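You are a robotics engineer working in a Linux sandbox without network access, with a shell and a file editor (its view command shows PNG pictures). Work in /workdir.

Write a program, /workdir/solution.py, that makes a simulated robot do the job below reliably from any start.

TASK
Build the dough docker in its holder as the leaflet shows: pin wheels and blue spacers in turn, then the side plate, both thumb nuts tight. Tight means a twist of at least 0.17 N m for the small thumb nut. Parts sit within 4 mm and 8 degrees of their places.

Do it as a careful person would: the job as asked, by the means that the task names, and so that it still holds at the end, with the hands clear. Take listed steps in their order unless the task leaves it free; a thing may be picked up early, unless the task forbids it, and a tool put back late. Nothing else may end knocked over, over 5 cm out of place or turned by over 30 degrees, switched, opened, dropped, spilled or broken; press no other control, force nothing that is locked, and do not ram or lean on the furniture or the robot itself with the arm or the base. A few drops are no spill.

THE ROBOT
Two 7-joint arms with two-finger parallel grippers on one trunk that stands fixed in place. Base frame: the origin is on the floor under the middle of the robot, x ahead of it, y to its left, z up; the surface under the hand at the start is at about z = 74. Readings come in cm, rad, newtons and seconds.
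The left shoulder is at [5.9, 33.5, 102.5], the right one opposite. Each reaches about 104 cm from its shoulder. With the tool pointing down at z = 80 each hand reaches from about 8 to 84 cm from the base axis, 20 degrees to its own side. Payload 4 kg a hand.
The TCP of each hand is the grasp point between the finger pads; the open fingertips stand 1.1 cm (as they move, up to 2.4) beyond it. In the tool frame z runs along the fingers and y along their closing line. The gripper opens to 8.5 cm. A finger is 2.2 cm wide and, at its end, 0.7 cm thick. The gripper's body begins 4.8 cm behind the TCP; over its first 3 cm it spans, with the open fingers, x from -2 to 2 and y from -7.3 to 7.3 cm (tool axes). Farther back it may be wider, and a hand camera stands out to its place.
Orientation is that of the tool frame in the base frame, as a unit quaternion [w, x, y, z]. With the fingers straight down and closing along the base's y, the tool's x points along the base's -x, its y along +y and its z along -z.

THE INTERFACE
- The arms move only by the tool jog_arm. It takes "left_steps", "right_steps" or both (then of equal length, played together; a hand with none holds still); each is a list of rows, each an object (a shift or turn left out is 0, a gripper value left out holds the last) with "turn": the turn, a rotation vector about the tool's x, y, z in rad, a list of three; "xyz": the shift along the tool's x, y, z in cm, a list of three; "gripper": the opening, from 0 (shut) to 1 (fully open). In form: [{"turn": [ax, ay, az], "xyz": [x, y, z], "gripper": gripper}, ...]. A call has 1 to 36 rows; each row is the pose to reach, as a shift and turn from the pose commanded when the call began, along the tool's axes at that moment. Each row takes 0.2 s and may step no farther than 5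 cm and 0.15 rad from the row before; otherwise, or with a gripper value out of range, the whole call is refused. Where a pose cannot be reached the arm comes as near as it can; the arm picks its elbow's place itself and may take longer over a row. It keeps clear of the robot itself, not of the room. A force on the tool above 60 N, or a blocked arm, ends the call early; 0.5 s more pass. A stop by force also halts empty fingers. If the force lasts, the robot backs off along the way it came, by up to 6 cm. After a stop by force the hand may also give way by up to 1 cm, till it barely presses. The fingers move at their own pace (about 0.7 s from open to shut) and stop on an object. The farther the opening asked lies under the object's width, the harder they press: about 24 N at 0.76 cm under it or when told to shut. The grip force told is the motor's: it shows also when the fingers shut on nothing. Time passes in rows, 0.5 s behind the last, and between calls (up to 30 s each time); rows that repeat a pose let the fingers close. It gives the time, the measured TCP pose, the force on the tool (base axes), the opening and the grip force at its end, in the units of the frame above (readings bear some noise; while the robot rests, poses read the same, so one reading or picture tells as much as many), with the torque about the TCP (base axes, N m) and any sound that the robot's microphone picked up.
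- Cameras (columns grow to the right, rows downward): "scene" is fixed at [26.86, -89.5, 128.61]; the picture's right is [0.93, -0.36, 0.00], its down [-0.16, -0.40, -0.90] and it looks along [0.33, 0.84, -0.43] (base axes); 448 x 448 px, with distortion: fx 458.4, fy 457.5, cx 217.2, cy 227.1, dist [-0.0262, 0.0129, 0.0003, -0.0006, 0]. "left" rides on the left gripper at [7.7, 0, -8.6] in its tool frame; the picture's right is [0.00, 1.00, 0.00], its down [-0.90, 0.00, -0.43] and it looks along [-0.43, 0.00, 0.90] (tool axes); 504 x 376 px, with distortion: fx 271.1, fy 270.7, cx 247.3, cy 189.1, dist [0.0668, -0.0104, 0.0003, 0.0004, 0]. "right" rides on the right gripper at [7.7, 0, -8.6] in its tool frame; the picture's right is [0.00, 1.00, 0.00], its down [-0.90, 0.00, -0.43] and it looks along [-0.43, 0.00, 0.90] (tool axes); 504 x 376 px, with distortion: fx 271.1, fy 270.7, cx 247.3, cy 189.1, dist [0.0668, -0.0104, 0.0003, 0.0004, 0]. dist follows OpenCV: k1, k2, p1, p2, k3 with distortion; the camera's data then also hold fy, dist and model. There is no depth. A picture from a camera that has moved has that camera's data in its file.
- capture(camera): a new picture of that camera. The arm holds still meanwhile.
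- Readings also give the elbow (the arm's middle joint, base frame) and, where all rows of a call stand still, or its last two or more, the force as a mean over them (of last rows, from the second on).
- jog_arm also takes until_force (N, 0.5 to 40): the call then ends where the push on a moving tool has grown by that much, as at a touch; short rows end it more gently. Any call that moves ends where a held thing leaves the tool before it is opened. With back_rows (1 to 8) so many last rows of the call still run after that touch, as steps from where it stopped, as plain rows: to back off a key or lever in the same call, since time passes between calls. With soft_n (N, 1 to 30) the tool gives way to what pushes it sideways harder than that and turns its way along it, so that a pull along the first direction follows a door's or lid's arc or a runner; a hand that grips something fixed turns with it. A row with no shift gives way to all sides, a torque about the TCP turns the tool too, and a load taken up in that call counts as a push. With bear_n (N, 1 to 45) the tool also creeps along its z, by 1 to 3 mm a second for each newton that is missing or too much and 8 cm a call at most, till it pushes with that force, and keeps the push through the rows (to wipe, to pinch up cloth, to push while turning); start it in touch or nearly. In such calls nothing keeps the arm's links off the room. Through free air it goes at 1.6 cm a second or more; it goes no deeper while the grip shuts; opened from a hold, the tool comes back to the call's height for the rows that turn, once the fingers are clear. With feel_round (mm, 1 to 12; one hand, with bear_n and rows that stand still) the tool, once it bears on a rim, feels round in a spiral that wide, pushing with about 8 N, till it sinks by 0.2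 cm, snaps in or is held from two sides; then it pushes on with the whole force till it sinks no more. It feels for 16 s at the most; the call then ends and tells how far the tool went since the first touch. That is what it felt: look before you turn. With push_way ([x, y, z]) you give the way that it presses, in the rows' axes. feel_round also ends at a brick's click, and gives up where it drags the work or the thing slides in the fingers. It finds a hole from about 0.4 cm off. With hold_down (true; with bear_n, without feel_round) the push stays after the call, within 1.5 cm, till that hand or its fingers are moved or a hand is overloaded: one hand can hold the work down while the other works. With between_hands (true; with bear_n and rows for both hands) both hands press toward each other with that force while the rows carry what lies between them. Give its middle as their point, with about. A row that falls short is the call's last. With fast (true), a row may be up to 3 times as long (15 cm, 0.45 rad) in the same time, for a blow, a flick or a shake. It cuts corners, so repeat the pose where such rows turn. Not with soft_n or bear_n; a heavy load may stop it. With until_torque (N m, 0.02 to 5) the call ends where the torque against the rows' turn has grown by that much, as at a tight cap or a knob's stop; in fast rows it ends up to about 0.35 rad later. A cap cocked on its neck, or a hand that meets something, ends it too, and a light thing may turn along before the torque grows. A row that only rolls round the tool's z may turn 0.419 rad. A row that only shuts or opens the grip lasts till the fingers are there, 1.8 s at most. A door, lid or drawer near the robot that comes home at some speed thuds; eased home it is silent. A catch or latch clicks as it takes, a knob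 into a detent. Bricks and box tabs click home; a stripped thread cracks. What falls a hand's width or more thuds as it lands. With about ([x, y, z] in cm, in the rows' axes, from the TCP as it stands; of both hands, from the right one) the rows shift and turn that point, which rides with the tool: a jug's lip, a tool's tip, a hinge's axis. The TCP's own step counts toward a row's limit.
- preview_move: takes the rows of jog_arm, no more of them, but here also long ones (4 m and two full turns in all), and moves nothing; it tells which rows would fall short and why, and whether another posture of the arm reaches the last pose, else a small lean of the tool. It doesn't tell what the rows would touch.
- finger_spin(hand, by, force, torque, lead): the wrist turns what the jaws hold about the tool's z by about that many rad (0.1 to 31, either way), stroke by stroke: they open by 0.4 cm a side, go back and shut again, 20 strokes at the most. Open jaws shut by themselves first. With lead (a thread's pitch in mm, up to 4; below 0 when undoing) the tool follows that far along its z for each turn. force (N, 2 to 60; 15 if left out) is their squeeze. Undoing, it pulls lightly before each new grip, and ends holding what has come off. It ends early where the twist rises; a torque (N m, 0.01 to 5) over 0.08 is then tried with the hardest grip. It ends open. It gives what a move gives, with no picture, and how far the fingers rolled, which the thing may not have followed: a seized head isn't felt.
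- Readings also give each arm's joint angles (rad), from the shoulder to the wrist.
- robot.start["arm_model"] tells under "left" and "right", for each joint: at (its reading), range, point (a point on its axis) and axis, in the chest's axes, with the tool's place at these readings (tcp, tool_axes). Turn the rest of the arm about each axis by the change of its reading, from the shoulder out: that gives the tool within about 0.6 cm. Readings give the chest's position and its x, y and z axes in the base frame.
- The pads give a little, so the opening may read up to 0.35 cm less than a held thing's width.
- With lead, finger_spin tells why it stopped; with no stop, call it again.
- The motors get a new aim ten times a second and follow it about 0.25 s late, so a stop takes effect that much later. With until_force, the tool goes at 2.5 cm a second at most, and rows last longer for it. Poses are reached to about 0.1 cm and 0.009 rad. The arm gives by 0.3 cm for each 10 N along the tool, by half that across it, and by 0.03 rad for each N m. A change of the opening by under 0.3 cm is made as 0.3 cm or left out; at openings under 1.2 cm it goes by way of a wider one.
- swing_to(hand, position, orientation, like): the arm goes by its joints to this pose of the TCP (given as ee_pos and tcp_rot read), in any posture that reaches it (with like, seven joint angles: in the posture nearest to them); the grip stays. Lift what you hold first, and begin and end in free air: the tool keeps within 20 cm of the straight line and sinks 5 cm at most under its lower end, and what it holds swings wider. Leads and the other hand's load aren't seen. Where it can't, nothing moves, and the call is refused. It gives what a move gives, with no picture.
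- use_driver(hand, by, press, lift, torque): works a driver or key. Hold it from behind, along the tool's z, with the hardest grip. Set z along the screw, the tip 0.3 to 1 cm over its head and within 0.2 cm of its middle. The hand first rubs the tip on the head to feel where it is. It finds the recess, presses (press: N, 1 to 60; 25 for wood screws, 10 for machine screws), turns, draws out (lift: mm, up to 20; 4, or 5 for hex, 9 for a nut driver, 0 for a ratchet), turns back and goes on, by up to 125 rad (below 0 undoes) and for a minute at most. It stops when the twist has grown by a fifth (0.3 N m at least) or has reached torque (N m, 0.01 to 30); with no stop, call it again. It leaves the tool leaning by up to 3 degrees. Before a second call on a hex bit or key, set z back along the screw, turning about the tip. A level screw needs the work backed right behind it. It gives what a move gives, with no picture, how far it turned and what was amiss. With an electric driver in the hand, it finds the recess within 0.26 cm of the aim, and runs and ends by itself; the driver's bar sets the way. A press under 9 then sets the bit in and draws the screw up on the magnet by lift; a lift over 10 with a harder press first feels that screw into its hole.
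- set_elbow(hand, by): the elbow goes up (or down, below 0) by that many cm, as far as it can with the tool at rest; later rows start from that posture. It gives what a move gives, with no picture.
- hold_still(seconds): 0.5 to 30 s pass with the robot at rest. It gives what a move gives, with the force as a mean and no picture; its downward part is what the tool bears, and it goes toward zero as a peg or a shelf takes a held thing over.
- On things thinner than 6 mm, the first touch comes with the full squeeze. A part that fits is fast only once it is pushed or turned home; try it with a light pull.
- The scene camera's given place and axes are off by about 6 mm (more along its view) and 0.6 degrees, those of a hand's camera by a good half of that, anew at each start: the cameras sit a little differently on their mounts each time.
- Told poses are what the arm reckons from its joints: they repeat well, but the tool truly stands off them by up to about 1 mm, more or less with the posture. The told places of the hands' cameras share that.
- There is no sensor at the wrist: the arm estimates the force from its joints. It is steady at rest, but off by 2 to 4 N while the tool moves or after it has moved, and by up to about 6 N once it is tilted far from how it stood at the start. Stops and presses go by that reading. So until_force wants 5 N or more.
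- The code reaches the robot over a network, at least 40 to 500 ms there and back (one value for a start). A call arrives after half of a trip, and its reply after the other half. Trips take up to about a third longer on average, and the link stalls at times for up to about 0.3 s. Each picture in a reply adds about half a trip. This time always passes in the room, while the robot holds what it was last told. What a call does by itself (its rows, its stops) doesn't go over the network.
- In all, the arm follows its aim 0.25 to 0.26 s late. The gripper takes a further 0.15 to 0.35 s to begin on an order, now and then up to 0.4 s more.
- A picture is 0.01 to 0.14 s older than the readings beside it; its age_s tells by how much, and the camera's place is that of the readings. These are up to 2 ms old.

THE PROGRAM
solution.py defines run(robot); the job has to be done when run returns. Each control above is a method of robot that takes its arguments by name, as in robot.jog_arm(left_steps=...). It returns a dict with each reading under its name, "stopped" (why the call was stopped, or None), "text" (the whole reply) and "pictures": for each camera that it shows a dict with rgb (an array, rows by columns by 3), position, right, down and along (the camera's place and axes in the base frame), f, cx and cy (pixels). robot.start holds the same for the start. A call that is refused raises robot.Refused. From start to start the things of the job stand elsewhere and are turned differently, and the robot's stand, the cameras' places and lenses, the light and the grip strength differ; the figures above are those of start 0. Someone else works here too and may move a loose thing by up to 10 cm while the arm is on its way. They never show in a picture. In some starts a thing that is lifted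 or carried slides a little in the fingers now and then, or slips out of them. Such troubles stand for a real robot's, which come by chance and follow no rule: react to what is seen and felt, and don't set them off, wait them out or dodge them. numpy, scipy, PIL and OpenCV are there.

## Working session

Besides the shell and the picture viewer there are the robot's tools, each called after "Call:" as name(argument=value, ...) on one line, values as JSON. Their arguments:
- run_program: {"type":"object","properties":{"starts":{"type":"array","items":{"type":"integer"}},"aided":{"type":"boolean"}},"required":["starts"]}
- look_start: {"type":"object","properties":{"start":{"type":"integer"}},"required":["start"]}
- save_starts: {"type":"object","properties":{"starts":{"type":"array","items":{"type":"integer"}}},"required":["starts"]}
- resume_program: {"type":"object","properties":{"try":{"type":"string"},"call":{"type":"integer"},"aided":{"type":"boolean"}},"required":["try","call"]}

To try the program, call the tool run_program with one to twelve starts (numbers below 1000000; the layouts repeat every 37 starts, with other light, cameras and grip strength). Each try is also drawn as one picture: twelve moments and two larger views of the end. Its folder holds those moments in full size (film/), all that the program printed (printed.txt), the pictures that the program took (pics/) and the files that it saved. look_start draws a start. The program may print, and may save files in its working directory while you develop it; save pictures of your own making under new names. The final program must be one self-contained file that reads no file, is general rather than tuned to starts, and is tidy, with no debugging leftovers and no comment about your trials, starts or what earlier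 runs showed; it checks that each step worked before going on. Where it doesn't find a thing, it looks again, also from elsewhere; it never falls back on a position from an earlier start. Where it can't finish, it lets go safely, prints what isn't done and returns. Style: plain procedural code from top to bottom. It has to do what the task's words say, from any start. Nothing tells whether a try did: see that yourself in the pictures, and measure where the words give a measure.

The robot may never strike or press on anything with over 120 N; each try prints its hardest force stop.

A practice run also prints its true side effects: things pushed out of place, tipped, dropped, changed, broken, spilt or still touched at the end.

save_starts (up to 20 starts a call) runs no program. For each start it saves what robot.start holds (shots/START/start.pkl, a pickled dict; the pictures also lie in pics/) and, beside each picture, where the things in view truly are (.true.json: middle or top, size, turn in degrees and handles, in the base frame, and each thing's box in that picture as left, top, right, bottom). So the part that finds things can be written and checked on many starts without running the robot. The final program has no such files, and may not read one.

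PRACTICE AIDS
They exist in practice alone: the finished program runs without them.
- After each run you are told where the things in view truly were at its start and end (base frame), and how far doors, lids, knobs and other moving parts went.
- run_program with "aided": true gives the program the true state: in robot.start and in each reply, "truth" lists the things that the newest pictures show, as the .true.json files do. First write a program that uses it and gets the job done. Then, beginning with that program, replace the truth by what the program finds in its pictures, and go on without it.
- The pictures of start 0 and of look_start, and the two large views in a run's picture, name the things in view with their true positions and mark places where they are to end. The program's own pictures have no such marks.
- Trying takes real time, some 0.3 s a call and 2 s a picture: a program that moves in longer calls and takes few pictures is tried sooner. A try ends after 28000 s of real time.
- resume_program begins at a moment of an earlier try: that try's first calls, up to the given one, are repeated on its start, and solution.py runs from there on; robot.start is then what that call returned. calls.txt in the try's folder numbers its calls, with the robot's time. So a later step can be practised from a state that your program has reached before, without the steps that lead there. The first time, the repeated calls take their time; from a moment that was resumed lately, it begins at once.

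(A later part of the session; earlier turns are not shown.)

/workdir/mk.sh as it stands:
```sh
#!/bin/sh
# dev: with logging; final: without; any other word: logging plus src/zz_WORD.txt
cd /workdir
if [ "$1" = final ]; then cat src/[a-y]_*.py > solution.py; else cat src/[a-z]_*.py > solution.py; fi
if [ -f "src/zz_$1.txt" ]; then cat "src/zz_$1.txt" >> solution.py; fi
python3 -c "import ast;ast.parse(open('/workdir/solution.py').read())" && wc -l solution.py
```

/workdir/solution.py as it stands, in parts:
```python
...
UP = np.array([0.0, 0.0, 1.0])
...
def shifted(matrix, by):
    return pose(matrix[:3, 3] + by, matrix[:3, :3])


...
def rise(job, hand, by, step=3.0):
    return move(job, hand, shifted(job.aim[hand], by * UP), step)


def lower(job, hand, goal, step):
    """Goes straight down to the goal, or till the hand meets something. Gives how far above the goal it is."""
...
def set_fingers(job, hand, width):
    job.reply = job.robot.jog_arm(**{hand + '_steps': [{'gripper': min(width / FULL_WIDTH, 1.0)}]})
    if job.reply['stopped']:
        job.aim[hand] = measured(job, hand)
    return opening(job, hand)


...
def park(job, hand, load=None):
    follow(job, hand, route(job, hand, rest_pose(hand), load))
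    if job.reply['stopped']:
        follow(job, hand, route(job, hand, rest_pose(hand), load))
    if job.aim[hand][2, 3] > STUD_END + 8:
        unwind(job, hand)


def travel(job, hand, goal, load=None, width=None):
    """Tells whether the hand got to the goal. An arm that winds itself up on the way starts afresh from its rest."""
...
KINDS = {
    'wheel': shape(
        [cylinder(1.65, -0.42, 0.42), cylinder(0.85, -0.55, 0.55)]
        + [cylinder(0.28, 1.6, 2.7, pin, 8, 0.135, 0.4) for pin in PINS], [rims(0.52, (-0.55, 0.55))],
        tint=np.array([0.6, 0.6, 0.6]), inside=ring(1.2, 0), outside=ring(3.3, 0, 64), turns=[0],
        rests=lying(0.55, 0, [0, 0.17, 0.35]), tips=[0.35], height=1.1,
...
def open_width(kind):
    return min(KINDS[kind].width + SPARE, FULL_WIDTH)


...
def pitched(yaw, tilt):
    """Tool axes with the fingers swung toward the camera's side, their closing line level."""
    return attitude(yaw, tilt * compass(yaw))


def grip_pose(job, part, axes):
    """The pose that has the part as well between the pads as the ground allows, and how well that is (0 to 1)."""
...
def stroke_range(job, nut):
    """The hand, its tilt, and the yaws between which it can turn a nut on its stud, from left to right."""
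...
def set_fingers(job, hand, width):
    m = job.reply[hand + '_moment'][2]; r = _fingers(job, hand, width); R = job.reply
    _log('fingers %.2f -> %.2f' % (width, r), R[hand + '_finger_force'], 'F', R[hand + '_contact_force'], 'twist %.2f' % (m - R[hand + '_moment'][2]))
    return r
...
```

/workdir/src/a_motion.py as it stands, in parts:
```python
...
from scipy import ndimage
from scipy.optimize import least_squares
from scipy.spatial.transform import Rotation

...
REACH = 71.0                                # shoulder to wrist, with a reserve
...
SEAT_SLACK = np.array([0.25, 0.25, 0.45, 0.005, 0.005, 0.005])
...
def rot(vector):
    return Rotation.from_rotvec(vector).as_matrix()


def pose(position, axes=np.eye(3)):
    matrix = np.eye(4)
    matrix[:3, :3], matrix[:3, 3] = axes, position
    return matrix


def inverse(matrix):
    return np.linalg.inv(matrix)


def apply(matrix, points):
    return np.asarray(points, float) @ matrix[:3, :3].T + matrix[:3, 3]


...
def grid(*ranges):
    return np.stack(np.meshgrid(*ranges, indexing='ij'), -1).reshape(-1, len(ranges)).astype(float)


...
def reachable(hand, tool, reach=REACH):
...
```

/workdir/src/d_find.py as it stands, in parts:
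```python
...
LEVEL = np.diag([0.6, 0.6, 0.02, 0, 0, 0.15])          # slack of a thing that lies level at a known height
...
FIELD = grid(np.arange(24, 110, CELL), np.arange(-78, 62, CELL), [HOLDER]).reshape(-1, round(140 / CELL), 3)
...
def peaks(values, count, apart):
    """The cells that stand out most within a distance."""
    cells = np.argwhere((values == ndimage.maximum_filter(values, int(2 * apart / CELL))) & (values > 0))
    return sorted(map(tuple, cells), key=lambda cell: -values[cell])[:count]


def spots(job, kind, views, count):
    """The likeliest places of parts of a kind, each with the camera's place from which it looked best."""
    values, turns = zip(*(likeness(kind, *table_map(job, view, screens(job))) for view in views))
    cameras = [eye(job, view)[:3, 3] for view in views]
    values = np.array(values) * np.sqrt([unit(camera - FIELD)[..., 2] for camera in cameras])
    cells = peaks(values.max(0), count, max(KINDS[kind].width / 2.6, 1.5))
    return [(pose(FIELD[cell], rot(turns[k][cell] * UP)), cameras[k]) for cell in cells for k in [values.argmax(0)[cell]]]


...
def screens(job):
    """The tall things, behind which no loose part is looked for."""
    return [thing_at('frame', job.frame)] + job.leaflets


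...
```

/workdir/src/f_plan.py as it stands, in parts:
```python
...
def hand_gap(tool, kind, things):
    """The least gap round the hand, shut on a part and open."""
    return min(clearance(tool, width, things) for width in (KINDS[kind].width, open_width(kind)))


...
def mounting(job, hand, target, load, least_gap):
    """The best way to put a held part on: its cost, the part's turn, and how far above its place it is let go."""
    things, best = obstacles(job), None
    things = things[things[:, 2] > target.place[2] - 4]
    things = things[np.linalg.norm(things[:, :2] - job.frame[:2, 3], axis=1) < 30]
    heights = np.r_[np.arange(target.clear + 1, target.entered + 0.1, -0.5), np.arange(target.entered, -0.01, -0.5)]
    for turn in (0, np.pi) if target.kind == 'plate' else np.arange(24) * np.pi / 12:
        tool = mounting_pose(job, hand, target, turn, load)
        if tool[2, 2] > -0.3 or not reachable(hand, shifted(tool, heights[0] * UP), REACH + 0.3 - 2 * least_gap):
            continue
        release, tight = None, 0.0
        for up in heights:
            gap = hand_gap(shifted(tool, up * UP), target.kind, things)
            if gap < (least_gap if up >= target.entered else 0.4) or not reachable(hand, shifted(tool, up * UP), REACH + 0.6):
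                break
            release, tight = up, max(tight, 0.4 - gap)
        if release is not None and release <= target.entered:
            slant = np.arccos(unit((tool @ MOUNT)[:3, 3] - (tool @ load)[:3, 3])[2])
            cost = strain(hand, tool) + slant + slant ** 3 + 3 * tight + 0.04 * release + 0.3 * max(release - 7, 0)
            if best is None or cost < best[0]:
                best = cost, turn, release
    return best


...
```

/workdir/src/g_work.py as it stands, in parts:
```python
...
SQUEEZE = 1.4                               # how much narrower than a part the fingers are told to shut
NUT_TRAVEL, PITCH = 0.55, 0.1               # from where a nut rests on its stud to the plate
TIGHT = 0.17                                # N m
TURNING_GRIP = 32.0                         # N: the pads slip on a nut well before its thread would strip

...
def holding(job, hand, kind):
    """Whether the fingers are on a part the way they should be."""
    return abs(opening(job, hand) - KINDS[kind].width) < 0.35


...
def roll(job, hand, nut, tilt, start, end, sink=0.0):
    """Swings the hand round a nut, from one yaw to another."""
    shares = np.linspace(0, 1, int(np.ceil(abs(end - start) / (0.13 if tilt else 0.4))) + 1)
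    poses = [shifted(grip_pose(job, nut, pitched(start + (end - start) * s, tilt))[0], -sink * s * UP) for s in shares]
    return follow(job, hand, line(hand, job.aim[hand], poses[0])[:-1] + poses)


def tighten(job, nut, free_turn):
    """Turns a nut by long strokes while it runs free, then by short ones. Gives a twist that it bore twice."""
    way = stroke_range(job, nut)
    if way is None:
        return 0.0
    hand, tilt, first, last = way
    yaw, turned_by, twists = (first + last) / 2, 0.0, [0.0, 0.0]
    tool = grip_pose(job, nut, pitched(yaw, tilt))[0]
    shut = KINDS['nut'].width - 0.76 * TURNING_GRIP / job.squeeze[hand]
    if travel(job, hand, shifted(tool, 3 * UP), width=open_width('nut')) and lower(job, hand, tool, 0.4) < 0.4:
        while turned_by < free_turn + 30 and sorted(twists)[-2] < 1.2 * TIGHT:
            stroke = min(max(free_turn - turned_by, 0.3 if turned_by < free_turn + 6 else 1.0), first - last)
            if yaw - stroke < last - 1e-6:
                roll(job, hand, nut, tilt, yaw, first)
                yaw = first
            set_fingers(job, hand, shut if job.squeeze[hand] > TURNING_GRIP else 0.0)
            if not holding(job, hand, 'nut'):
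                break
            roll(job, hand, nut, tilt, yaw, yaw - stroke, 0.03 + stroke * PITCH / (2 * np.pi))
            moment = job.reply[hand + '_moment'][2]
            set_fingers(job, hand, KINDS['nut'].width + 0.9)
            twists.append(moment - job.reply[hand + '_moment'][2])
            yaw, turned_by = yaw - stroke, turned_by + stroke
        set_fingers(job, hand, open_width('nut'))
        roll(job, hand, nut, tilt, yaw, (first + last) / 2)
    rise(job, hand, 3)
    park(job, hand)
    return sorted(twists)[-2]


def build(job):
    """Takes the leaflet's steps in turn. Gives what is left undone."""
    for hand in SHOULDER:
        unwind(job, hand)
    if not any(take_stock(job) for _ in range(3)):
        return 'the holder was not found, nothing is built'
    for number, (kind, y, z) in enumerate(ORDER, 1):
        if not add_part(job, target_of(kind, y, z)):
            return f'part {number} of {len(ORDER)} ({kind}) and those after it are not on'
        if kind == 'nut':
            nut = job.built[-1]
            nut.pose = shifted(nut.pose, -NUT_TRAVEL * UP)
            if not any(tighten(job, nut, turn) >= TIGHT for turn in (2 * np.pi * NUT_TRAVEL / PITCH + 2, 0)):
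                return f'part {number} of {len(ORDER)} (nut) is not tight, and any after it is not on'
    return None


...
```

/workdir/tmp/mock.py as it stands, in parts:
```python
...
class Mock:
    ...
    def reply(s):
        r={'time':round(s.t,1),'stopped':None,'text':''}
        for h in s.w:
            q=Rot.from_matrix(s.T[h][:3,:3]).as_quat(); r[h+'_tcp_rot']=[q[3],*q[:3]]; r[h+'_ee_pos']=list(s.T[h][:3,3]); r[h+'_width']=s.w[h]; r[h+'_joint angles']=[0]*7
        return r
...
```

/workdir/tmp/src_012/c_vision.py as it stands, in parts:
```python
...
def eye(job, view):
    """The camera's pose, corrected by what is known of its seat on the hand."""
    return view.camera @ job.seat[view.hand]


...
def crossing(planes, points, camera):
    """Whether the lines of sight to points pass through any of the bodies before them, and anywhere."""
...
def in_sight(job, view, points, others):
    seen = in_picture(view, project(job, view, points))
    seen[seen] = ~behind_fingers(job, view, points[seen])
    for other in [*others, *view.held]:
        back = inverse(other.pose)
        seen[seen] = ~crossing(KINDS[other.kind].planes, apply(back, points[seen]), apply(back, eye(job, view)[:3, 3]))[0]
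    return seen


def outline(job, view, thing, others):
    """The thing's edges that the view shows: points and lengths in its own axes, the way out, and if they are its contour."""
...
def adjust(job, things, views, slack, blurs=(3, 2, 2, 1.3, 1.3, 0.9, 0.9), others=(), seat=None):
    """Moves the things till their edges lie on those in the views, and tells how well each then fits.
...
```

```bash
cd /workdir && python3 - <<'E'
import re,glob,numpy as np
np.set_printoptions(precision=2,suppress=True,linewidth=200)
after_go=[];after_f=[]
for f in sorted(glob.glob('runs/01[247]_*/log.txt')):
    L=open(f).read().split('\n'); prev=''; G=[]; intight=False; T=[]
    for l in L:
        if '> tighten' in l: intight=True; T=[]
        if '< tighten' in l: intight=False; print(f[5:16],np.array(T))
        m=re.search(r'fingers ([\d.]+) -> ([\d.]+) ([\d.]+) F .* twist (-?[\d.]+)',l)
        if m:
            if float(m[3])>10: G.append(float(m[3]))
            if not intight: (after_f if 'fingers' in prev else after_go).append(float(m[4]))
            elif float(m[1])>3: T.append(float(m[4]))
        if ' go ' in l or m: prev=l
    print(f[5:16],'grip',min(G),np.median(G),max(G))
print('after go',len(after_go),np.std(after_go),np.abs(after_go).max()); print('after fingers',len(after_f),np.std(after_f),np.abs(after_f).max())
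E
```

```text
012_start0/ [-0.03 -0.06 -0.01 -0.02  0.02  0.02 -0.02 -0.02  0.07 -0.07 -0.01 -0.03  0.16 -0.03  0.03  0.18  0.08 -0.05  0.32  0.18 -0.04  0.17  0.12 -0.13  0.21  0.  ]
012_start0/ [ 0.01 -0.05 -0.02 -0.07 -0.01  0.   -0.02 -0.01 -0.06  0.01 -0.02  0.03 -0.03 -0.01 -0.03  0.    0.18 -0.08  0.23  0.09  0.03  0.08  0.09 -0.01  0.31  0.  ]
012_start0/ grip 23.2 23.8 24.9
012_start10 [ 0.02 -0.02 -0.01 -0.09  0.02  0.    0.01  0.01 -0.02 -0.02  0.01  0.02 -0.03  0.02  0.01  0.    0.02 -0.01 -0.02  0.01  0.01 -0.02  0.01 -0.01 -0.02  0.3   0.4  -0.01]
012_start10 [-0.01 -0.03  0.02  0.08  0.1   0.03  0.01 -0.01 -0.04 -0.01 -0.02 -0.03 -0.02  0.   -0.01 -0.02  0.01  0.   -0.02 -0.02  0.01 -0.01  0.02 -0.02  0.05  0.03  0.12 -0.02  0.31  0.51  0.  ]
012_start10 grip 42.1 42.8 43.4
012_start11 grip 35.3 35.7 36.5
012_start17 [-0.02  0.04 -0.02 -0.03  0.   -0.03  0.01 -0.05  0.03 -0.03  0.    0.   -0.02 -0.03 -0.04 -0.04  0.02 -0.03  0.08  0.18  0.07  0.3   0.25  0.03]
012_start17 [ 0.   -0.01  0.02  0.01 -0.01  0.   -0.04 -0.05 -0.03 -0.04 -0.04 -0.03  0.06 -0.03 -0.04  0.01 -0.04 -0.01  0.01  0.15  0.26  0.18  0.01  0.37 -0.01]
012_start17 grip 25.9 26.8 27.6
012_start4/ grip 42.4 42.8 43.0
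012_start5/ [ 0.01 -0.09 -0.2   0.01  0.   -0.07 -0.01  0.01  0.03 -0.04 -0.02  0.03  0.07 -0.02 -0.01 -0.03  0.03  0.17  0.29  0.11  0.24  0.  ]
012_start5/ [ 0.04 -0.05 -0.13 -0.02  0.12  0.01  0.    0.    0.05 -0.12 -0.04  0.   -0.03  0.02 -0.01  0.    0.    0.04  0.06  0.41  0.41 -0.01]
012_start5/ grip 34.1 34.6 35.4
014_start1/ grip 29.1 29.5 30.4
014_start11 grip 35.7 35.8 36.3
014_start16 grip 34.3 34.8 35.1
014_start22 grip 22.3 22.8 23.5
014_start4/ grip 42.3 42.8 42.9
014_start6/ grip 11.9 26.7 27.2
017_start11 grip 36.0 36.25 36.5
017_start16 grip 34.3 34.6 34.9
017_start18 grip 23.3 23.6 24.1
017_start27 grip 44.4 44.9 45.1
017_start4/ grip 42.6 42.9 43.1
017_start8/ grip 39.4 39.75 40.5
after go 379 0.05975902067296882 0.31
after fingers 56 0.022873180757366992 0.09
```

```bash
cd /workdir && python3 - <<'E'
p='src/g_work.py'; s=open(p).read()
a=s.index("def tighten("); b=s.index("def build(")
s=s[:a]+'''def tighten(job, nut, run_down):
    """Runs a nut down by long strokes, then tries it by short ones. Gives a twist that it bore twice in those."""
    way = stroke_range(job, nut)
    if way is None:
        return 0.0
    hand, tilt, first, last = way
    yaw, twists = (first + last) / 2, [0.0, 0.0]
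    tool = grip_pose(job, nut, pitched(yaw, tilt))[0]
    shut = KINDS['nut'].width - 0.76 * TURNING_GRIP / job.squeeze[hand]
    if travel(job, hand, shifted(tool, 3 * UP), width=open_width('nut')) and lower(job, hand, tool, 0.4) < 0.4:
        while len(twists) < 30 and sorted(twists)[-2] < 1.2 * TIGHT:
            stroke = min(max(run_down, 0.35 if len(twists) < 14 else 1.5), first - last)
            if yaw - stroke < last - 1e-6:
                roll(job, hand, nut, tilt, yaw, first)
                yaw = first
            set_fingers(job, hand, shut if job.squeeze[hand] > TURNING_GRIP else 0.0)
            if not holding(job, hand, 'nut'):
                break
            roll(job, hand, nut, tilt, yaw, yaw - stroke, 0.03 + stroke * PITCH / (2 * np.pi))
            moment = job.reply[hand + '_moment'][2]
            set_fingers(job, hand, KINDS['nut'].width + 0.9)
            yaw, run_down = yaw - stroke, run_down - stroke
            if run_down <= 0:
                twists.append(moment - job.reply[hand + '_moment'][2])
        set_fingers(job, hand, open_width('nut'))
        roll(job, hand, nut, tilt, yaw, (first + last) / 2)
    rise(job, hand, 3)
    park(job, hand)
    return sorted(twists)[-2]


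'''+s[b:]
s=s.replace("for turn in (2 * np.pi * NUT_TRAVEL / PITCH + 2, 0)):","for turn in (RUN_DOWN, 0.0)):")
s=s.replace("TIGHT = 0.17 ","RUN_DOWN = 2 * np.pi * (NUT_TRAVEL / PITCH + 0.9)   # the turn that takes it there, and a little more\nTIGHT = 0.17 ")
open(p,'w').write(s)
E
./mk.sh final; awk 'length>120 {print FILENAME": "FNR": "$0}' src/[a-y]_*.py; python3 - <<'E'
import ast,re
s=open('/workdir/solution.py').read(); t=ast.parse(s)
names=[n.name for n in t.body if isinstance(n,ast.FunctionDef)]+[x.id for n in t.body if isinstance(n,ast.Assign) for tt in n.targets for x in ast.walk(tt) if isinstance(x,ast.Name)]+[a.asname or a.name for n in t.body if isinstance(n,(ast.Import,ast.ImportFrom)) for a in n.names]
print([n for n in names if len(re.findall(r'\b'+n+r'\b',s))<2])
E
```

```text
1359 solution.py
src/b_models.py: 36:     return np.vstack([np.c_[points + [0, y, z], along, np.tile(np.sign(z) * UP, (16, 2)), np.ones(16)] for z in heights])
src/c_vision.py: 11:                            focus=np.array([picture['f'], picture['fy']]), middle=np.array([picture['cx'], picture['cy']]),
src/c_vision.py: 82:         seen[seen] = ~crossing(KINDS[other.kind].planes, apply(back, points[seen]), apply(back, eye(job, view)[:3, 3]))[0]
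src/c_vision.py: 87:     """The thing's edges that the view shows: points and lengths in its own axes, the way out, and if they are its contour."""
src/c_vision.py: 151:             outlines = [(k, view, outline(job, view, thing, others)) for k, thing in enumerate(things) for view in views]
src/c_vision.py: 159:                 rows[:, -6:] = -np.c_[rates @ camera[:3, :3], np.cross(points - camera[:3, 3], rates) @ camera[:3, :3]] * SEAT_SLACK
src/d_find.py: 51:     return [(pose(FIELD[cell], rot(turns[k][cell] * UP)), cameras[k]) for cell in cells for k in [values.argmax(0)[cell]]]
src/e_stock.py: 46:     adjust(job, parts, views + close, 1.5 * LEVEL, (10, 8, 8, 6, 6, 4, 4, 3, 2, 2, 1.3, 1.3, 0.9, 0.9), screens(job), hand)
src/f_plan.py: 36:     pads = np.vstack([grid(np.linspace(-1.1, 1.1, 12), across, [0]), grid([-1.1, 1.1], across, np.arange(-1.8, 0, 0.2))])
src/f_plan.py: 115:             if gap < (least_gap if up >= target.entered else 0.4) or not reachable(hand, shifted(tool, up * UP), REACH + 0.6):
src/f_plan.py: 127:     """The cost of laying a part down to take it anew, by the angle between its top and the way back along the fingers."""
src/f_plan.py: 178:             if len(longest) > 18 and reachable(hand, shifted(grip_pose(job, nut, pitched(longest.mean(), tilt))[0], 3 * UP), REACH + 1):
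['run', 'least_squares']
```

```bash
cd /workdir && python3 - <<'E'
def sub(p,*pairs):
    s=open('src/'+p).read()
    for a,b in pairs:
        assert s.count(a)==1,(p,a,s.count(a)); s=s.replace(a,b)
    open('src/'+p,'w').write(s)
sub('a_motion.py',("from scipy.optimize import least_squares\n",""))
sub('b_models.py',("""    return np.vstack([np.c_[points + [0, y, z], along, np.tile(np.sign(z) * UP, (16, 2)), np.ones(16)] for z in heights])
""","""    return np.vstack([np.c_[points + [0, y, z], along, np.tile(np.sign(z) * UP, (16, 2)), np.ones(16)]
                      for z in heights])
"""))
sub('c_vision.py',("""                           focus=np.array([picture['f'], picture['fy']]), middle=np.array([picture['cx'], picture['cy']]),
                           dist=picture['dist'], held=[])
""","""                           focus=np.array([picture['f'], picture['fy']]), dist=picture['dist'],
                           middle=np.array([picture['cx'], picture['cy']]), held=[])
"""),
("""        back = inverse(other.pose)
        seen[seen] = ~crossing(KINDS[other.kind].planes, apply(back, points[seen]), apply(back, eye(job, view)[:3, 3]))[0]
""","""        back = inverse(other.pose)
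        camera = (back @ eye(job, view))[:3, 3]
        seen[seen] = ~crossing(KINDS[other.kind].planes, apply(back, points[seen]), camera)[0]
"""),
('''"""The thing's edges that the view shows: points and lengths in its own axes, the way out, and if they are its contour."""''',
 '''"""A thing's edges that a view shows: points, runs and ways out in its own axes, and which are its contour."""'''),
("""            outlines = [(k, view, outline(job, view, thing, others)) for k, thing in enumerate(things) for view in views]
""","""            outlines = [(k, view, outline(job, view, thing, others))
                        for k, thing in enumerate(things) for view in views]
"""),
("""                rows[:, -6:] = -np.c_[rates @ camera[:3, :3], np.cross(points - camera[:3, 3], rates) @ camera[:3, :3]] * SEAT_SLACK
""","""                levers = np.cross(points - camera[:3, 3], rates)
                rows[:, -6:] = -np.c_[rates @ camera[:3, :3], levers @ camera[:3, :3]] * SEAT_SLACK
"""))
sub('d_find.py',("""    cells = peaks(values.max(0), count, max(KINDS[kind].width / 2.6, 1.5))
    return [(pose(FIELD[cell], rot(turns[k][cell] * UP)), cameras[k]) for cell in cells for k in [values.argmax(0)[cell]]]
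""","""    cells, best = peaks(values.max(0), count, max(KINDS[kind].width / 2.6, 1.5)), values.argmax(0)
    return [(pose(FIELD[cell], rot(turns[best[cell]][cell] * UP)), cameras[best[cell]]) for cell in cells]
"""))
sub('e_stock.py',("""    adjust(job, parts, views + close, 1.5 * LEVEL, (10, 8, 8, 6, 6, 4, 4, 3, 2, 2, 1.3, 1.3, 0.9, 0.9), screens(job), hand)
""","""    blurs = (10, 8, 8, 6, 6, 4, 4, 3, 2, 2, 1.3, 1.3, 0.9, 0.9)
    adjust(job, parts, views + close, 1.5 * LEVEL, blurs, screens(job), seat=hand)
"""))
sub('f_plan.py',("""    pads = np.vstack([grid(np.linspace(-1.1, 1.1, 12), across, [0]), grid([-1.1, 1.1], across, np.arange(-1.8, 0, 0.2))])
""","""    pads = np.vstack([grid(np.linspace(-1.1, 1.1, 12), across, [0]),
                      grid([-1.1, 1.1], across, np.arange(-1.8, 0, 0.2))])
"""),
("""            gap = hand_gap(shifted(tool, up * UP), target.kind, things)
            if gap < (least_gap if up >= target.entered else 0.4) or not reachable(hand, shifted(tool, up * UP), REACH + 0.6):
""","""            above = shifted(tool, up * UP)
            gap = hand_gap(above, target.kind, things)
            if gap < (least_gap if up >= target.entered else 0.4) or not reachable(hand, above, REACH + 0.6):
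"""),
('''"""The cost of laying a part down to take it anew, by the angle between its top and the way back along the fingers."""''',
 '''"""The cost of laying a part down to take it anew. angle: between its top and the way back along the fingers."""'''),
("""            if len(longest) > 18 and reachable(hand, shifted(grip_pose(job, nut, pitched(longest.mean(), tilt))[0], 3 * UP), REACH + 1):
                return hand, tilt, longest[-1], longest[0]
""","""            if len(longest) > 18:
                midway = grip_pose(job, nut, pitched(longest.mean(), tilt))[0]
                if reachable(hand, shifted(midway, 3 * UP), REACH + 1):
                    return hand, tilt, longest[-1], longest[0]
"""))
sub('g_work.py',("""NUT_TRAVEL, PITCH = 0.55, 0.1               # from where a nut rests on its stud to the plate
RUN_DOWN = 2 * np.pi * (NUT_TRAVEL / PITCH + 0.9)   # the turn that takes it there, and a little more
""","""NUT_TRAVEL, PITCH = 0.55, 0.1               # from where a nut rests on its stud to the plate; the thread's pitch
RUN_DOWN = 2 * np.pi * (NUT_TRAVEL / PITCH + 0.9)
"""))
E
./mk.sh; awk 'length>120 {print FILENAME": "FNR": "$0}' src/[a-y]_*.py; cd tmp; (python3 t16.py 16 6 > o1.txt 2>&1 & python3 t16.py 11 18 > o2.txt 2>&1; wait; cat o1.txt o2.txt; python3 t17.py 16 > o1.txt 2>&1 & python3 t17.py 18 > o2.txt 2>&1; wait; cat o1.txt o2.txt)
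```

```text
1447 solution.py
16 15 plate 0.80(e0.15 t0/0) nut 0.79(e0.19 t0/0) ->0.65(e0.23 t0) nut 0.47(e0.15 t89/90) ->0.42(e0.24 t91) 43
6 15 plate 0.64(e0.06 t0/0) nut 0.67(e0.05 t0/0) ->0.75(e0.04 t0) nut 0.65(e0.05 t0/0) ->0.62(e0.03 t0) 36
11 15 plate 0.75(e0.03 t0/0) nut 0.68(e0.17 t0/0) ->0.62(e0.14 t0) nut 0.42(e0.13 t81/90) ->0.51(e0.18 t90) 47
18 15 plate 0.81(e0.01 t0/0) nut 0.77(e0.02 t0/0) ->0.65(e0.02 t0) nut 0.52(e0.05 t58/58) ->0.63(e0.02 t58) 49
== 16 axle [ 74.41 -14.03] 13
wr c0.6 t0.7/-0.0>t0.7/0.4 r1.7 x-0.2 | sr c0.8 t0.7/-0.2>t0.7/-0.0 r1.1 x-0.3 | wr c0.6 t0.7/0.2>t0.7/0.4 r0.2 x-0.2 | wl c0.2 t0.7/0.3>t0.7/-0.6 r1.8 x-0.2 | sr c1.4 t0.8/0.4>t0.8/-0.4 r0.7 x-0.3
    pr c0.5 t0.7/-0.1>t0.7/-0.4 r0.0 x-0.3 | nr c0.0 t0.7/-0.1>t0.7/-0.0 r0.0 x-0.8 | stroke right 0.25 2.2 | nr c4.5 t0.6/0.2>t-1.0/1.7 r0.0 x-0.2 | stroke right 0.25 1.8 43
== 18 axle [ 64.49 -19.04] 13
wr c0.7 t0.7/-0.0>t0.7/0.4 r1.7 x-0.2 | sr c0.8 t0.7/0.0>t0.7/0.0 r1.1 x-0.3 | wr c0.6 t0.7/0.1>t0.7/0.4 r0.2 x-0.2 | wl c0.1 t0.6/0.4>t0.6/-0.7 r0.8 x0.0 | sr c1.4 t0.7/0.6>t0.7/-0.4 r0.7 x-0.3
    pr c0.5 t0.5/0.8>t0.5/-0.4 r0.0 x-0.2 | nr c0.0 t0.7/0.2>t0.7/0.0 r0.0 x-0.8 | stroke right 0.0 4.6 | nr c0.6 t0.0/0.7>t1.0/0.1 r0.0 x-0.5 | stroke right 0.0 4.6 87
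```

Call:
run_program(starts=[43,53,57,73,39,50], aided=true)

```text
start 43: the program ran to its end; ended at 1268 s after 602 calls; force stops 0; side effects: none; picture: runs/018_start43/film.png
truly, at the start (base frame, cm): pin wheel middle [49.3, 41.3, 76.3], turned -92.0 degrees; spacer ring middle [64.8, -16.5, 76.2], turned -72.0 degrees; pin wheel middle [49.0, 31.8, 76.3], turned -85.0 degrees; spacer ring middle [66.4, -21.8, 76.2], turned -72.0 degrees; pin wheel middle [48.7, 22.3, 76.3], turned -78.0 degrees; spacer ring middle [68.1, -27.0, 76.2], turned -72.0 degrees; pin wheel middle [58.2, 41.0, 76.3], turned -71.0 degrees; spacer ring middle [59.5, -18.2, 76.2], turned -72.0 degrees; pin wheel middle [58.0, 31.5, 76.3], turned -64.0 degrees; spacer ring middle [61.2, -23.4, 76.2], turned -72.0 degrees; pin wheel middle [57.7, 22.0, 76.3], turned -57.0 degrees; spacer ring middle [62.8, -28.7, 76.2], turned -72.0 degrees; side plate middle [55.0, -25.4, 76.1], turned -72.0 degrees; small thumb nut middle [44.4, -15.7, 74.7], turned 180.0 degrees; small thumb nut middle [72.8, -39.3, 75.7], turned 141.0 degrees; docker frame middle [59.5, 4.3, 83.2], turned -90.0 degrees
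truly, at the end (base frame, cm): pin wheel middle [59.5, -4.0, 83.2], turned -47.0 degrees; spacer ring middle [59.4, -4.0, 80.2], turned 4.0 degrees; pin wheel middle [59.5, -4.0, 85.2], turned -17.0 degrees; spacer ring middle [59.5, -4.0, 82.2], turned -36.0 degrees; pin wheel middle [59.5, -4.0, 87.1], turned -151.0 degrees; spacer ring middle [59.5, -4.0, 86.1], turned -75.0 degrees; pin wheel middle [59.4, -4.0, 79.2], turned -47.0 degrees; spacer ring middle [59.4, -4.1, 78.2], turned -59.0 degrees; pin wheel middle [59.5, -4.0, 81.2], turned -47.0 degrees; spacer ring middle [59.5, -4.0, 84.2], turned 5.0 degrees; pin wheel middle [59.4, -4.1, 77.2], turned -14.0 degrees; spacer ring middle [59.5, -4.0, 88.1], turned -76.0 degrees; side plate middle [59.5, -1.5, 89.2], turned -90.0 degrees; small thumb nut middle [59.5, 1.2, 90.2], turned -159.0 degrees; small thumb nut middle [59.5, -4.0, 90.2], turned 156.0 degrees; parts board middle [53.5, 31.7, 75.2], turned -92.0 degrees
The dough docker is built, with both nuts tight.
built 15 surveys 1 line_ups 15 twists [0.24, 0.22] sim 1268.3 real 3580

start 53: the program ran to its end; ended at 1286 s after 574 calls; force stops 0; side effects: none; picture: runs/018_start53/film.png
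truly, at the start (base frame, cm): pin wheel middle [68.7, 34.1, 76.3], turned -100.0 degrees; spacer ring middle [77.4, -31.5, 76.2], turned -96.0 degrees; pin wheel middle [67.1, 24.7, 76.3], turned -93.0 degrees; spacer ring middle [76.8, -37.0, 76.2], turned -96.0 degrees; pin wheel middle [65.5, 15.4, 76.3], turned -86.0 degrees; spacer ring middle [76.2, -42.5, 76.2], turned -96.0 degrees; pin wheel middle [77.6, 32.6, 76.3], turned -79.0 degrees; spacer ring middle [71.9, -31.0, 76.2], turned -96.0 degrees; pin wheel middle [75.9, 23.2, 76.3], turned -72.0 degrees; spacer ring middle [71.3, -36.4, 76.2], turned -96.0 degrees; pin wheel middle [74.3, 13.9, 76.3], turned -65.0 degrees; spacer ring middle [70.7, -41.9, 76.2], turned -96.0 degrees; side plate middle [64.9, -35.8, 76.1], turned -96.0 degrees; small thumb nut middle [58.5, -48.6, 75.2], turned -101.0 degrees; small thumb nut middle [54.0, -42.0, 74.7], turned -92.0 degrees; parts board middle [70.2, -41.9, 75.2], turned -96.0 degrees
truly, at the end (base frame, cm): pin wheel middle [74.5, -14.0, 85.2], turned -167.0 degrees; spacer ring middle [74.5, -14.0, 88.1], turned -82.0 degrees; pin wheel middle [74.5, -14.0, 77.2], turned -104.0 degrees; spacer ring middle [74.5, -14.0, 82.2], turned -70.0 degrees; pin wheel middle [74.5, -14.0, 79.2], turned -104.0 degrees; pin wheel middle [74.5, -14.0, 83.2], turned -136.0 degrees; pin wheel middle [74.5, -14.0, 87.1], turned -136.0 degrees; pin wheel middle [74.5, -14.0, 81.2], turned -45.0 degrees; side plate middle [74.5, -11.4, 89.2], turned -90.0 degrees; small thumb nut middle [74.5, -8.8, 90.2], turned -49.0 degrees; small thumb nut middle [74.5, -14.0, 90.2], turned -96.0 degrees; parts board middle [70.2, -41.9, 75.2], turned -96.0 degrees
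The dough docker is built, with both nuts tight.
built 15 surveys 1 line_ups 15 twists [0.42, 0.3] sim 1285.7 real 3767

start 57: the program ran to its end; ended at 1198 s after 558 calls; force stops 0; side effects: none; picture: runs/018_start57/film.png
truly, at the start (base frame, cm): pin wheel middle [65.8, 30.3, 76.3], turned -91.0 degrees; spacer ring middle [74.2, -34.8, 76.2], turned -89.0 degrees; pin wheel middle [65.7, 20.8, 76.3], turned -84.0 degrees; spacer ring middle [74.3, -40.3, 76.2], turned -89.0 degrees; pin wheel middle [65.6, 11.3, 76.3], turned -77.0 degrees; spacer ring middle [74.3, -45.8, 76.2], turned -89.0 degrees; pin wheel middle [74.8, 30.2, 76.3], turned -70.0 degrees; spacer ring middle [68.7, -34.9, 76.2], turned -89.0 degrees; pin wheel middle [74.7, 20.7, 76.3], turned -63.0 degrees; spacer ring middle [68.8, -40.4, 76.2], turned -89.0 degrees; pin wheel middle [74.6, 11.2, 76.3], turned -56.0 degrees; spacer ring middle [68.9, -45.9, 76.2], turned -89.0 degrees; side plate middle [62.3, -40.5, 76.1], turned -89.0 degrees; small thumb nut middle [50.2, -23.4, 74.7], turned -106.0 degrees; small thumb nut middle [59.7, -30.7, 75.1], turned -167.0 degrees; docker frame middle [64.5, -10.7, 83.2], turned -90.0 degrees
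truly, at the end (base frame, cm): pin wheel middle [64.5, -19.1, 87.1], turned -135.0 degrees; spacer ring middle [64.5, -19.1, 86.1], turned -51.0 degrees; pin wheel middle [64.5, -19.1, 79.2], turned -104.0 degrees; spacer ring middle [64.5, -19.1, 84.2], turned -51.0 degrees; pin wheel middle [64.4, -19.0, 77.2], turned -76.0 degrees; spacer ring middle [64.5, -19.1, 80.2], turned -52.0 degrees; pin wheel middle [64.5, -19.1, 85.2], turned -146.0 degrees; spacer ring middle [64.5, -19.1, 88.1], turned -45.0 degrees; pin wheel middle [64.5, -19.1, 83.2], turned -96.0 degrees; spacer ring middle [64.5, -19.1, 82.2], turned -47.0 degrees; pin wheel middle [64.5, -19.1, 81.2], turned -124.0 degrees; spacer ring middle [64.4, -19.1, 78.2], turned -58.0 degrees; side plate middle [64.5, -16.4, 89.2], turned -90.0 degrees; small thumb nut middle [64.5, -19.0, 90.2], turned -135.0 degrees; small thumb nut middle [64.5, -13.8, 90.2], turned 98.0 degrees; parts board middle [68.3, -45.9, 75.2], turned -89.0 degrees
The dough docker is built, with both nuts tight.
built 15 surveys 1 line_ups 15 twists [0.21, 0.23] sim 1197.5 real 3026

start 73: the program ran to its end; ended at 1087 s after 522 calls; force stops 0; side effects: none; picture: runs/018_start73/film.png
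truly, at the start (base frame, cm): pin wheel middle [66.7, 30.8, 76.3], turned -88.0 degrees; spacer ring middle [68.4, -25.9, 76.2], turned -91.0 degrees; pin wheel middle [67.0, 21.3, 76.3], turned -81.0 degrees; spacer ring middle [68.3, -31.4, 76.2], turned -91.0 degrees; pin wheel middle [67.4, 11.8, 76.3], turned -74.0 degrees; spacer ring middle [68.2, -36.9, 76.2], turned -91.0 degrees; pin wheel middle [75.7, 31.1, 76.3], turned -67.0 degrees; spacer ring middle [62.9, -25.8, 76.2], turned -91.0 degrees; pin wheel middle [76.0, 21.6, 76.3], turned -60.0 degrees; spacer ring middle [62.8, -31.3, 76.2], turned -91.0 degrees; pin wheel middle [76.4, 12.1, 76.3], turned -53.0 degrees; spacer ring middle [62.7, -36.8, 76.2], turned -91.0 degrees; side plate middle [56.3, -31.2, 76.1], turned -91.0 degrees; small thumb nut middle [67.8, -59.0, 74.7], turned -39.0 degrees; small thumb nut middle [72.3, -45.5, 75.2], turned -98.0 degrees; docker frame middle [64.5, -5.7, 83.2], turned -90.0 degrees
truly, at the end (base frame, cm): pin wheel middle [64.4, -14.0, 87.1], turned -136.0 degrees; spacer ring middle [64.5, -14.0, 80.2], turned -99.0 degrees; pin wheel middle [64.5, -14.0, 77.2], turned -104.0 degrees; spacer ring middle [64.5, -14.0, 86.1], turned -91.0 degrees; pin wheel middle [64.4, -14.0, 85.2], turned -101.0 degrees; spacer ring middle [64.5, -14.0, 82.2], turned 9.0 degrees; pin wheel middle [64.4, -14.0, 83.2], turned -133.0 degrees; pin wheel middle [64.5, -14.0, 79.2], turned -124.0 degrees; spacer ring middle [64.4, -14.0, 88.1], turned -111.0 degrees; pin wheel middle [64.5, -14.0, 81.2], turned -138.0 degrees; spacer ring middle [64.5, -14.0, 84.2], turned -51.0 degrees; side plate middle [64.5, -11.5, 89.2], turned -90.0 degrees; small thumb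 nut middle [64.5, -14.0, 90.2], turned -40.0 degrees; small thumb nut middle [64.5, -8.8, 90.2], turned -126.0 degrees; parts board middle [62.2, -36.8, 75.2], turned -91.0 degrees
The dough docker is built, with both nuts tight.
built 15 surveys 1 line_ups 15 twists [0.25, 0.21] sim 1086.8 real 2421

start 39: the program ran to its end; ended at 1116 s after 515 calls; force stops 0; side effects: none; picture: runs/018_start39/film.png
truly, at the start (base frame, cm): pin wheel middle [60.8, 39.1, 76.3], turned -78.0 degrees; spacer ring middle [67.4, -20.8, 76.2], turned -91.0 degrees; pin wheel middle [62.8, 29.8, 76.3], turned -71.0 degrees; spacer ring middle [67.2, -26.3, 76.2], turned -91.0 degrees; pin wheel middle [64.8, 20.6, 76.3], turned -64.0 degrees; spacer ring middle [67.1, -31.8, 76.2], turned -91.0 degrees; pin wheel middle [69.6, 41.0, 76.3], turned -57.0 degrees; spacer ring middle [61.9, -20.7, 76.2], turned -91.0 degrees; pin wheel middle [71.6, 31.8, 76.3], turned -50.0 degrees; spacer ring middle [61.7, -26.2, 76.2], turned -91.0 degrees; pin wheel middle [73.6, 22.5, 76.3], turned -43.0 degrees; spacer ring middle [61.6, -31.7, 76.2], turned -91.0 degrees; side plate middle [55.2, -26.0, 76.1], turned -91.0 degrees; small thumb nut middle [63.0, -52.2, 74.7], turned -156.0 degrees; small thumb nut middle [81.9, -42.0, 74.7], turned -44.0 degrees; docker frame middle [64.5, -0.7, 83.2], turned -90.0 degrees
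truly, at the end (base frame, cm): pin wheel middle [64.5, -9.0, 83.2], turned -45.0 degrees; spacer ring middle [64.5, -8.9, 80.2], turned -95.0 degrees; pin wheel middle [64.5, -9.0, 81.2], turned -45.0 degrees; spacer ring middle [64.5, -8.9, 84.2], turned -97.0 degrees; pin wheel middle [64.5, -9.0, 79.2], turned -15.0 degrees; spacer ring middle [64.5, -9.0, 86.1], turned -97.0 degrees; pin wheel middle [64.5, -8.9, 87.1], turned -135.0 degrees; pin wheel middle [64.5, -9.0, 77.2], turned -12.0 degrees; spacer ring middle [64.5, -8.9, 82.2], turned -103.0 degrees; pin wheel middle [64.5, -9.0, 85.2], turned -99.0 degrees; spacer ring middle [64.5, -8.9, 88.1], turned -94.0 degrees; side plate middle [64.5, -6.4, 89.2], turned -90.0 degrees; small thumb nut middle [64.5, -8.9, 90.2], turned -154.0 degrees; small thumb nut middle [64.5, -3.7, 90.2], turned -21.0 degrees; parts board middle [61.1, -31.6, 75.2], turned -91.0 degrees; parts board middle [67.2, 30.8, 75.2], turned -78.0 degrees
The dough docker is built, with both nuts tight.
built 15 surveys 1 line_ups 15 twists [0.22, 0.21] sim 1115.6 real 2529

start 50: the program ran to its end; ended at 1124 s after 540 calls; force stops 0; side effects: none; picture: runs/018_start50/film.png
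truly, at the start (base frame, cm): pin wheel middle [70.2, 34.4, 76.3], turned -93.0 degrees; spacer ring middle [75.0, -27.7, 76.2], turned -83.0 degrees; pin wheel middle [69.7, 25.0, 76.3], turned -86.0 degrees; spacer ring middle [75.6, -33.2, 76.2], turned -83.0 degrees; pin wheel middle [69.3, 15.5, 76.3], turned -79.0 degrees; spacer ring middle [76.3, -38.6, 76.2], turned -83.0 degrees; pin wheel middle [79.2, 34.0, 76.3], turned -72.0 degrees; spacer ring middle [69.5, -28.4, 76.2], turned -83.0 degrees; pin wheel middle [78.7, 24.5, 76.3], turned -65.0 degrees; spacer ring middle [70.2, -33.8, 76.2], turned -83.0 degrees; pin wheel middle [78.3, 15.0, 76.3], turned -58.0 degrees; spacer ring middle [70.8, -39.3, 76.2], turned -83.0 degrees; side plate middle [63.7, -34.6, 76.1], turned -83.0 degrees; small thumb nut middle [80.2, -46.8, 75.7], turned -115.0 degrees; small thumb nut middle [53.0, -36.2, 74.7], turned 37.0 degrees
truly, at the end (base frame, cm): pin wheel middle [69.6, -14.0, 85.2], turned -167.0 degrees; spacer ring middle [69.6, -14.0, 82.2], turned -90.0 degrees; pin wheel middle [69.5, -13.9, 77.2], turned -105.0 degrees; spacer ring middle [69.5, -14.0, 86.1], turned -63.0 degrees; pin wheel middle [69.5, -14.0, 79.2], turned -75.0 degrees; spacer ring middle [69.6, -14.0, 80.2], turned -54.0 degrees; pin wheel middle [69.5, -13.9, 83.2], turned -132.0 degrees; spacer ring middle [69.6, -14.0, 84.2], turned -90.0 degrees; pin wheel middle [69.6, -13.9, 87.1], turned -105.0 degrees; spacer ring middle [69.6, -13.9, 88.1], turned -58.0 degrees; pin wheel middle [69.6, -13.9, 81.2], turned -121.0 degrees; spacer ring middle [69.5, -13.9, 78.2], turned -62.0 degrees; side plate middle [69.6, -11.3, 89.2], turned -90.0 degrees; small thumb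 nut middle [69.5, -13.9, 90.2], turned -116.0 degrees; small thumb nut middle [69.5, -8.7, 90.2], turned 9.0 degrees; parts board middle [70.3, -39.4, 75.2], turned -83.0 degrees
The dough docker is built, with both nuts tight.
built 15 surveys 1 line_ups 15 twists [0.22, 0.21] sim 1123.5 real 2848
```

```bash
cd /workdir; ls; ls runs | tail -20; cat mk.sh; wc -l src/*; cat tmp/brief.sh
```

```text
mk.sh
pics
runs
shots
solution.py
src
start0
tmp
014_start1
014_start11
014_start16
014_start22
014_start4
014_start6
015_start16
016_start16
017_start11
017_start16
017_start18
017_start27
017_start4
017_start8
018_start39
018_start43
018_start50
018_start53
018_start57
018_start73
#!/bin/sh
# dev: with logging; final: without; any other word: logging plus src/zz_WORD.txt
cd /workdir
if [ "$1" = final ]; then cat src/[a-y]_*.py > solution.py; else cat src/[a-z]_*.py > solution.py; fi
if [ -f "src/zz_$1.txt" ]; then cat "src/zz_$1.txt" >> solution.py; fi
python3 -c "import ast;ast.parse(open('/workdir/solution.py').read())" && wc -l solution.py
  341 src/a_motion.py
  122 src/b_models.py
  174 src/c_vision.py
  151 src/d_find.py
  100 src/e_stock.py
  184 src/f_plan.py
  295 src/g_work.py
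   80 src/z_debug.py
   30 src/zz_drop.txt
 1477 total
#!/bin/sh
grep -n "DROP\|< examine\|< next_grip\|< pick\|< mount \|< in_place\|< add_part\|< lay_down\|!!\|NOT ARR\|< tighten" $1/log.txt | sed 's/  */ /g' | cut -c1-${2:-170}
```

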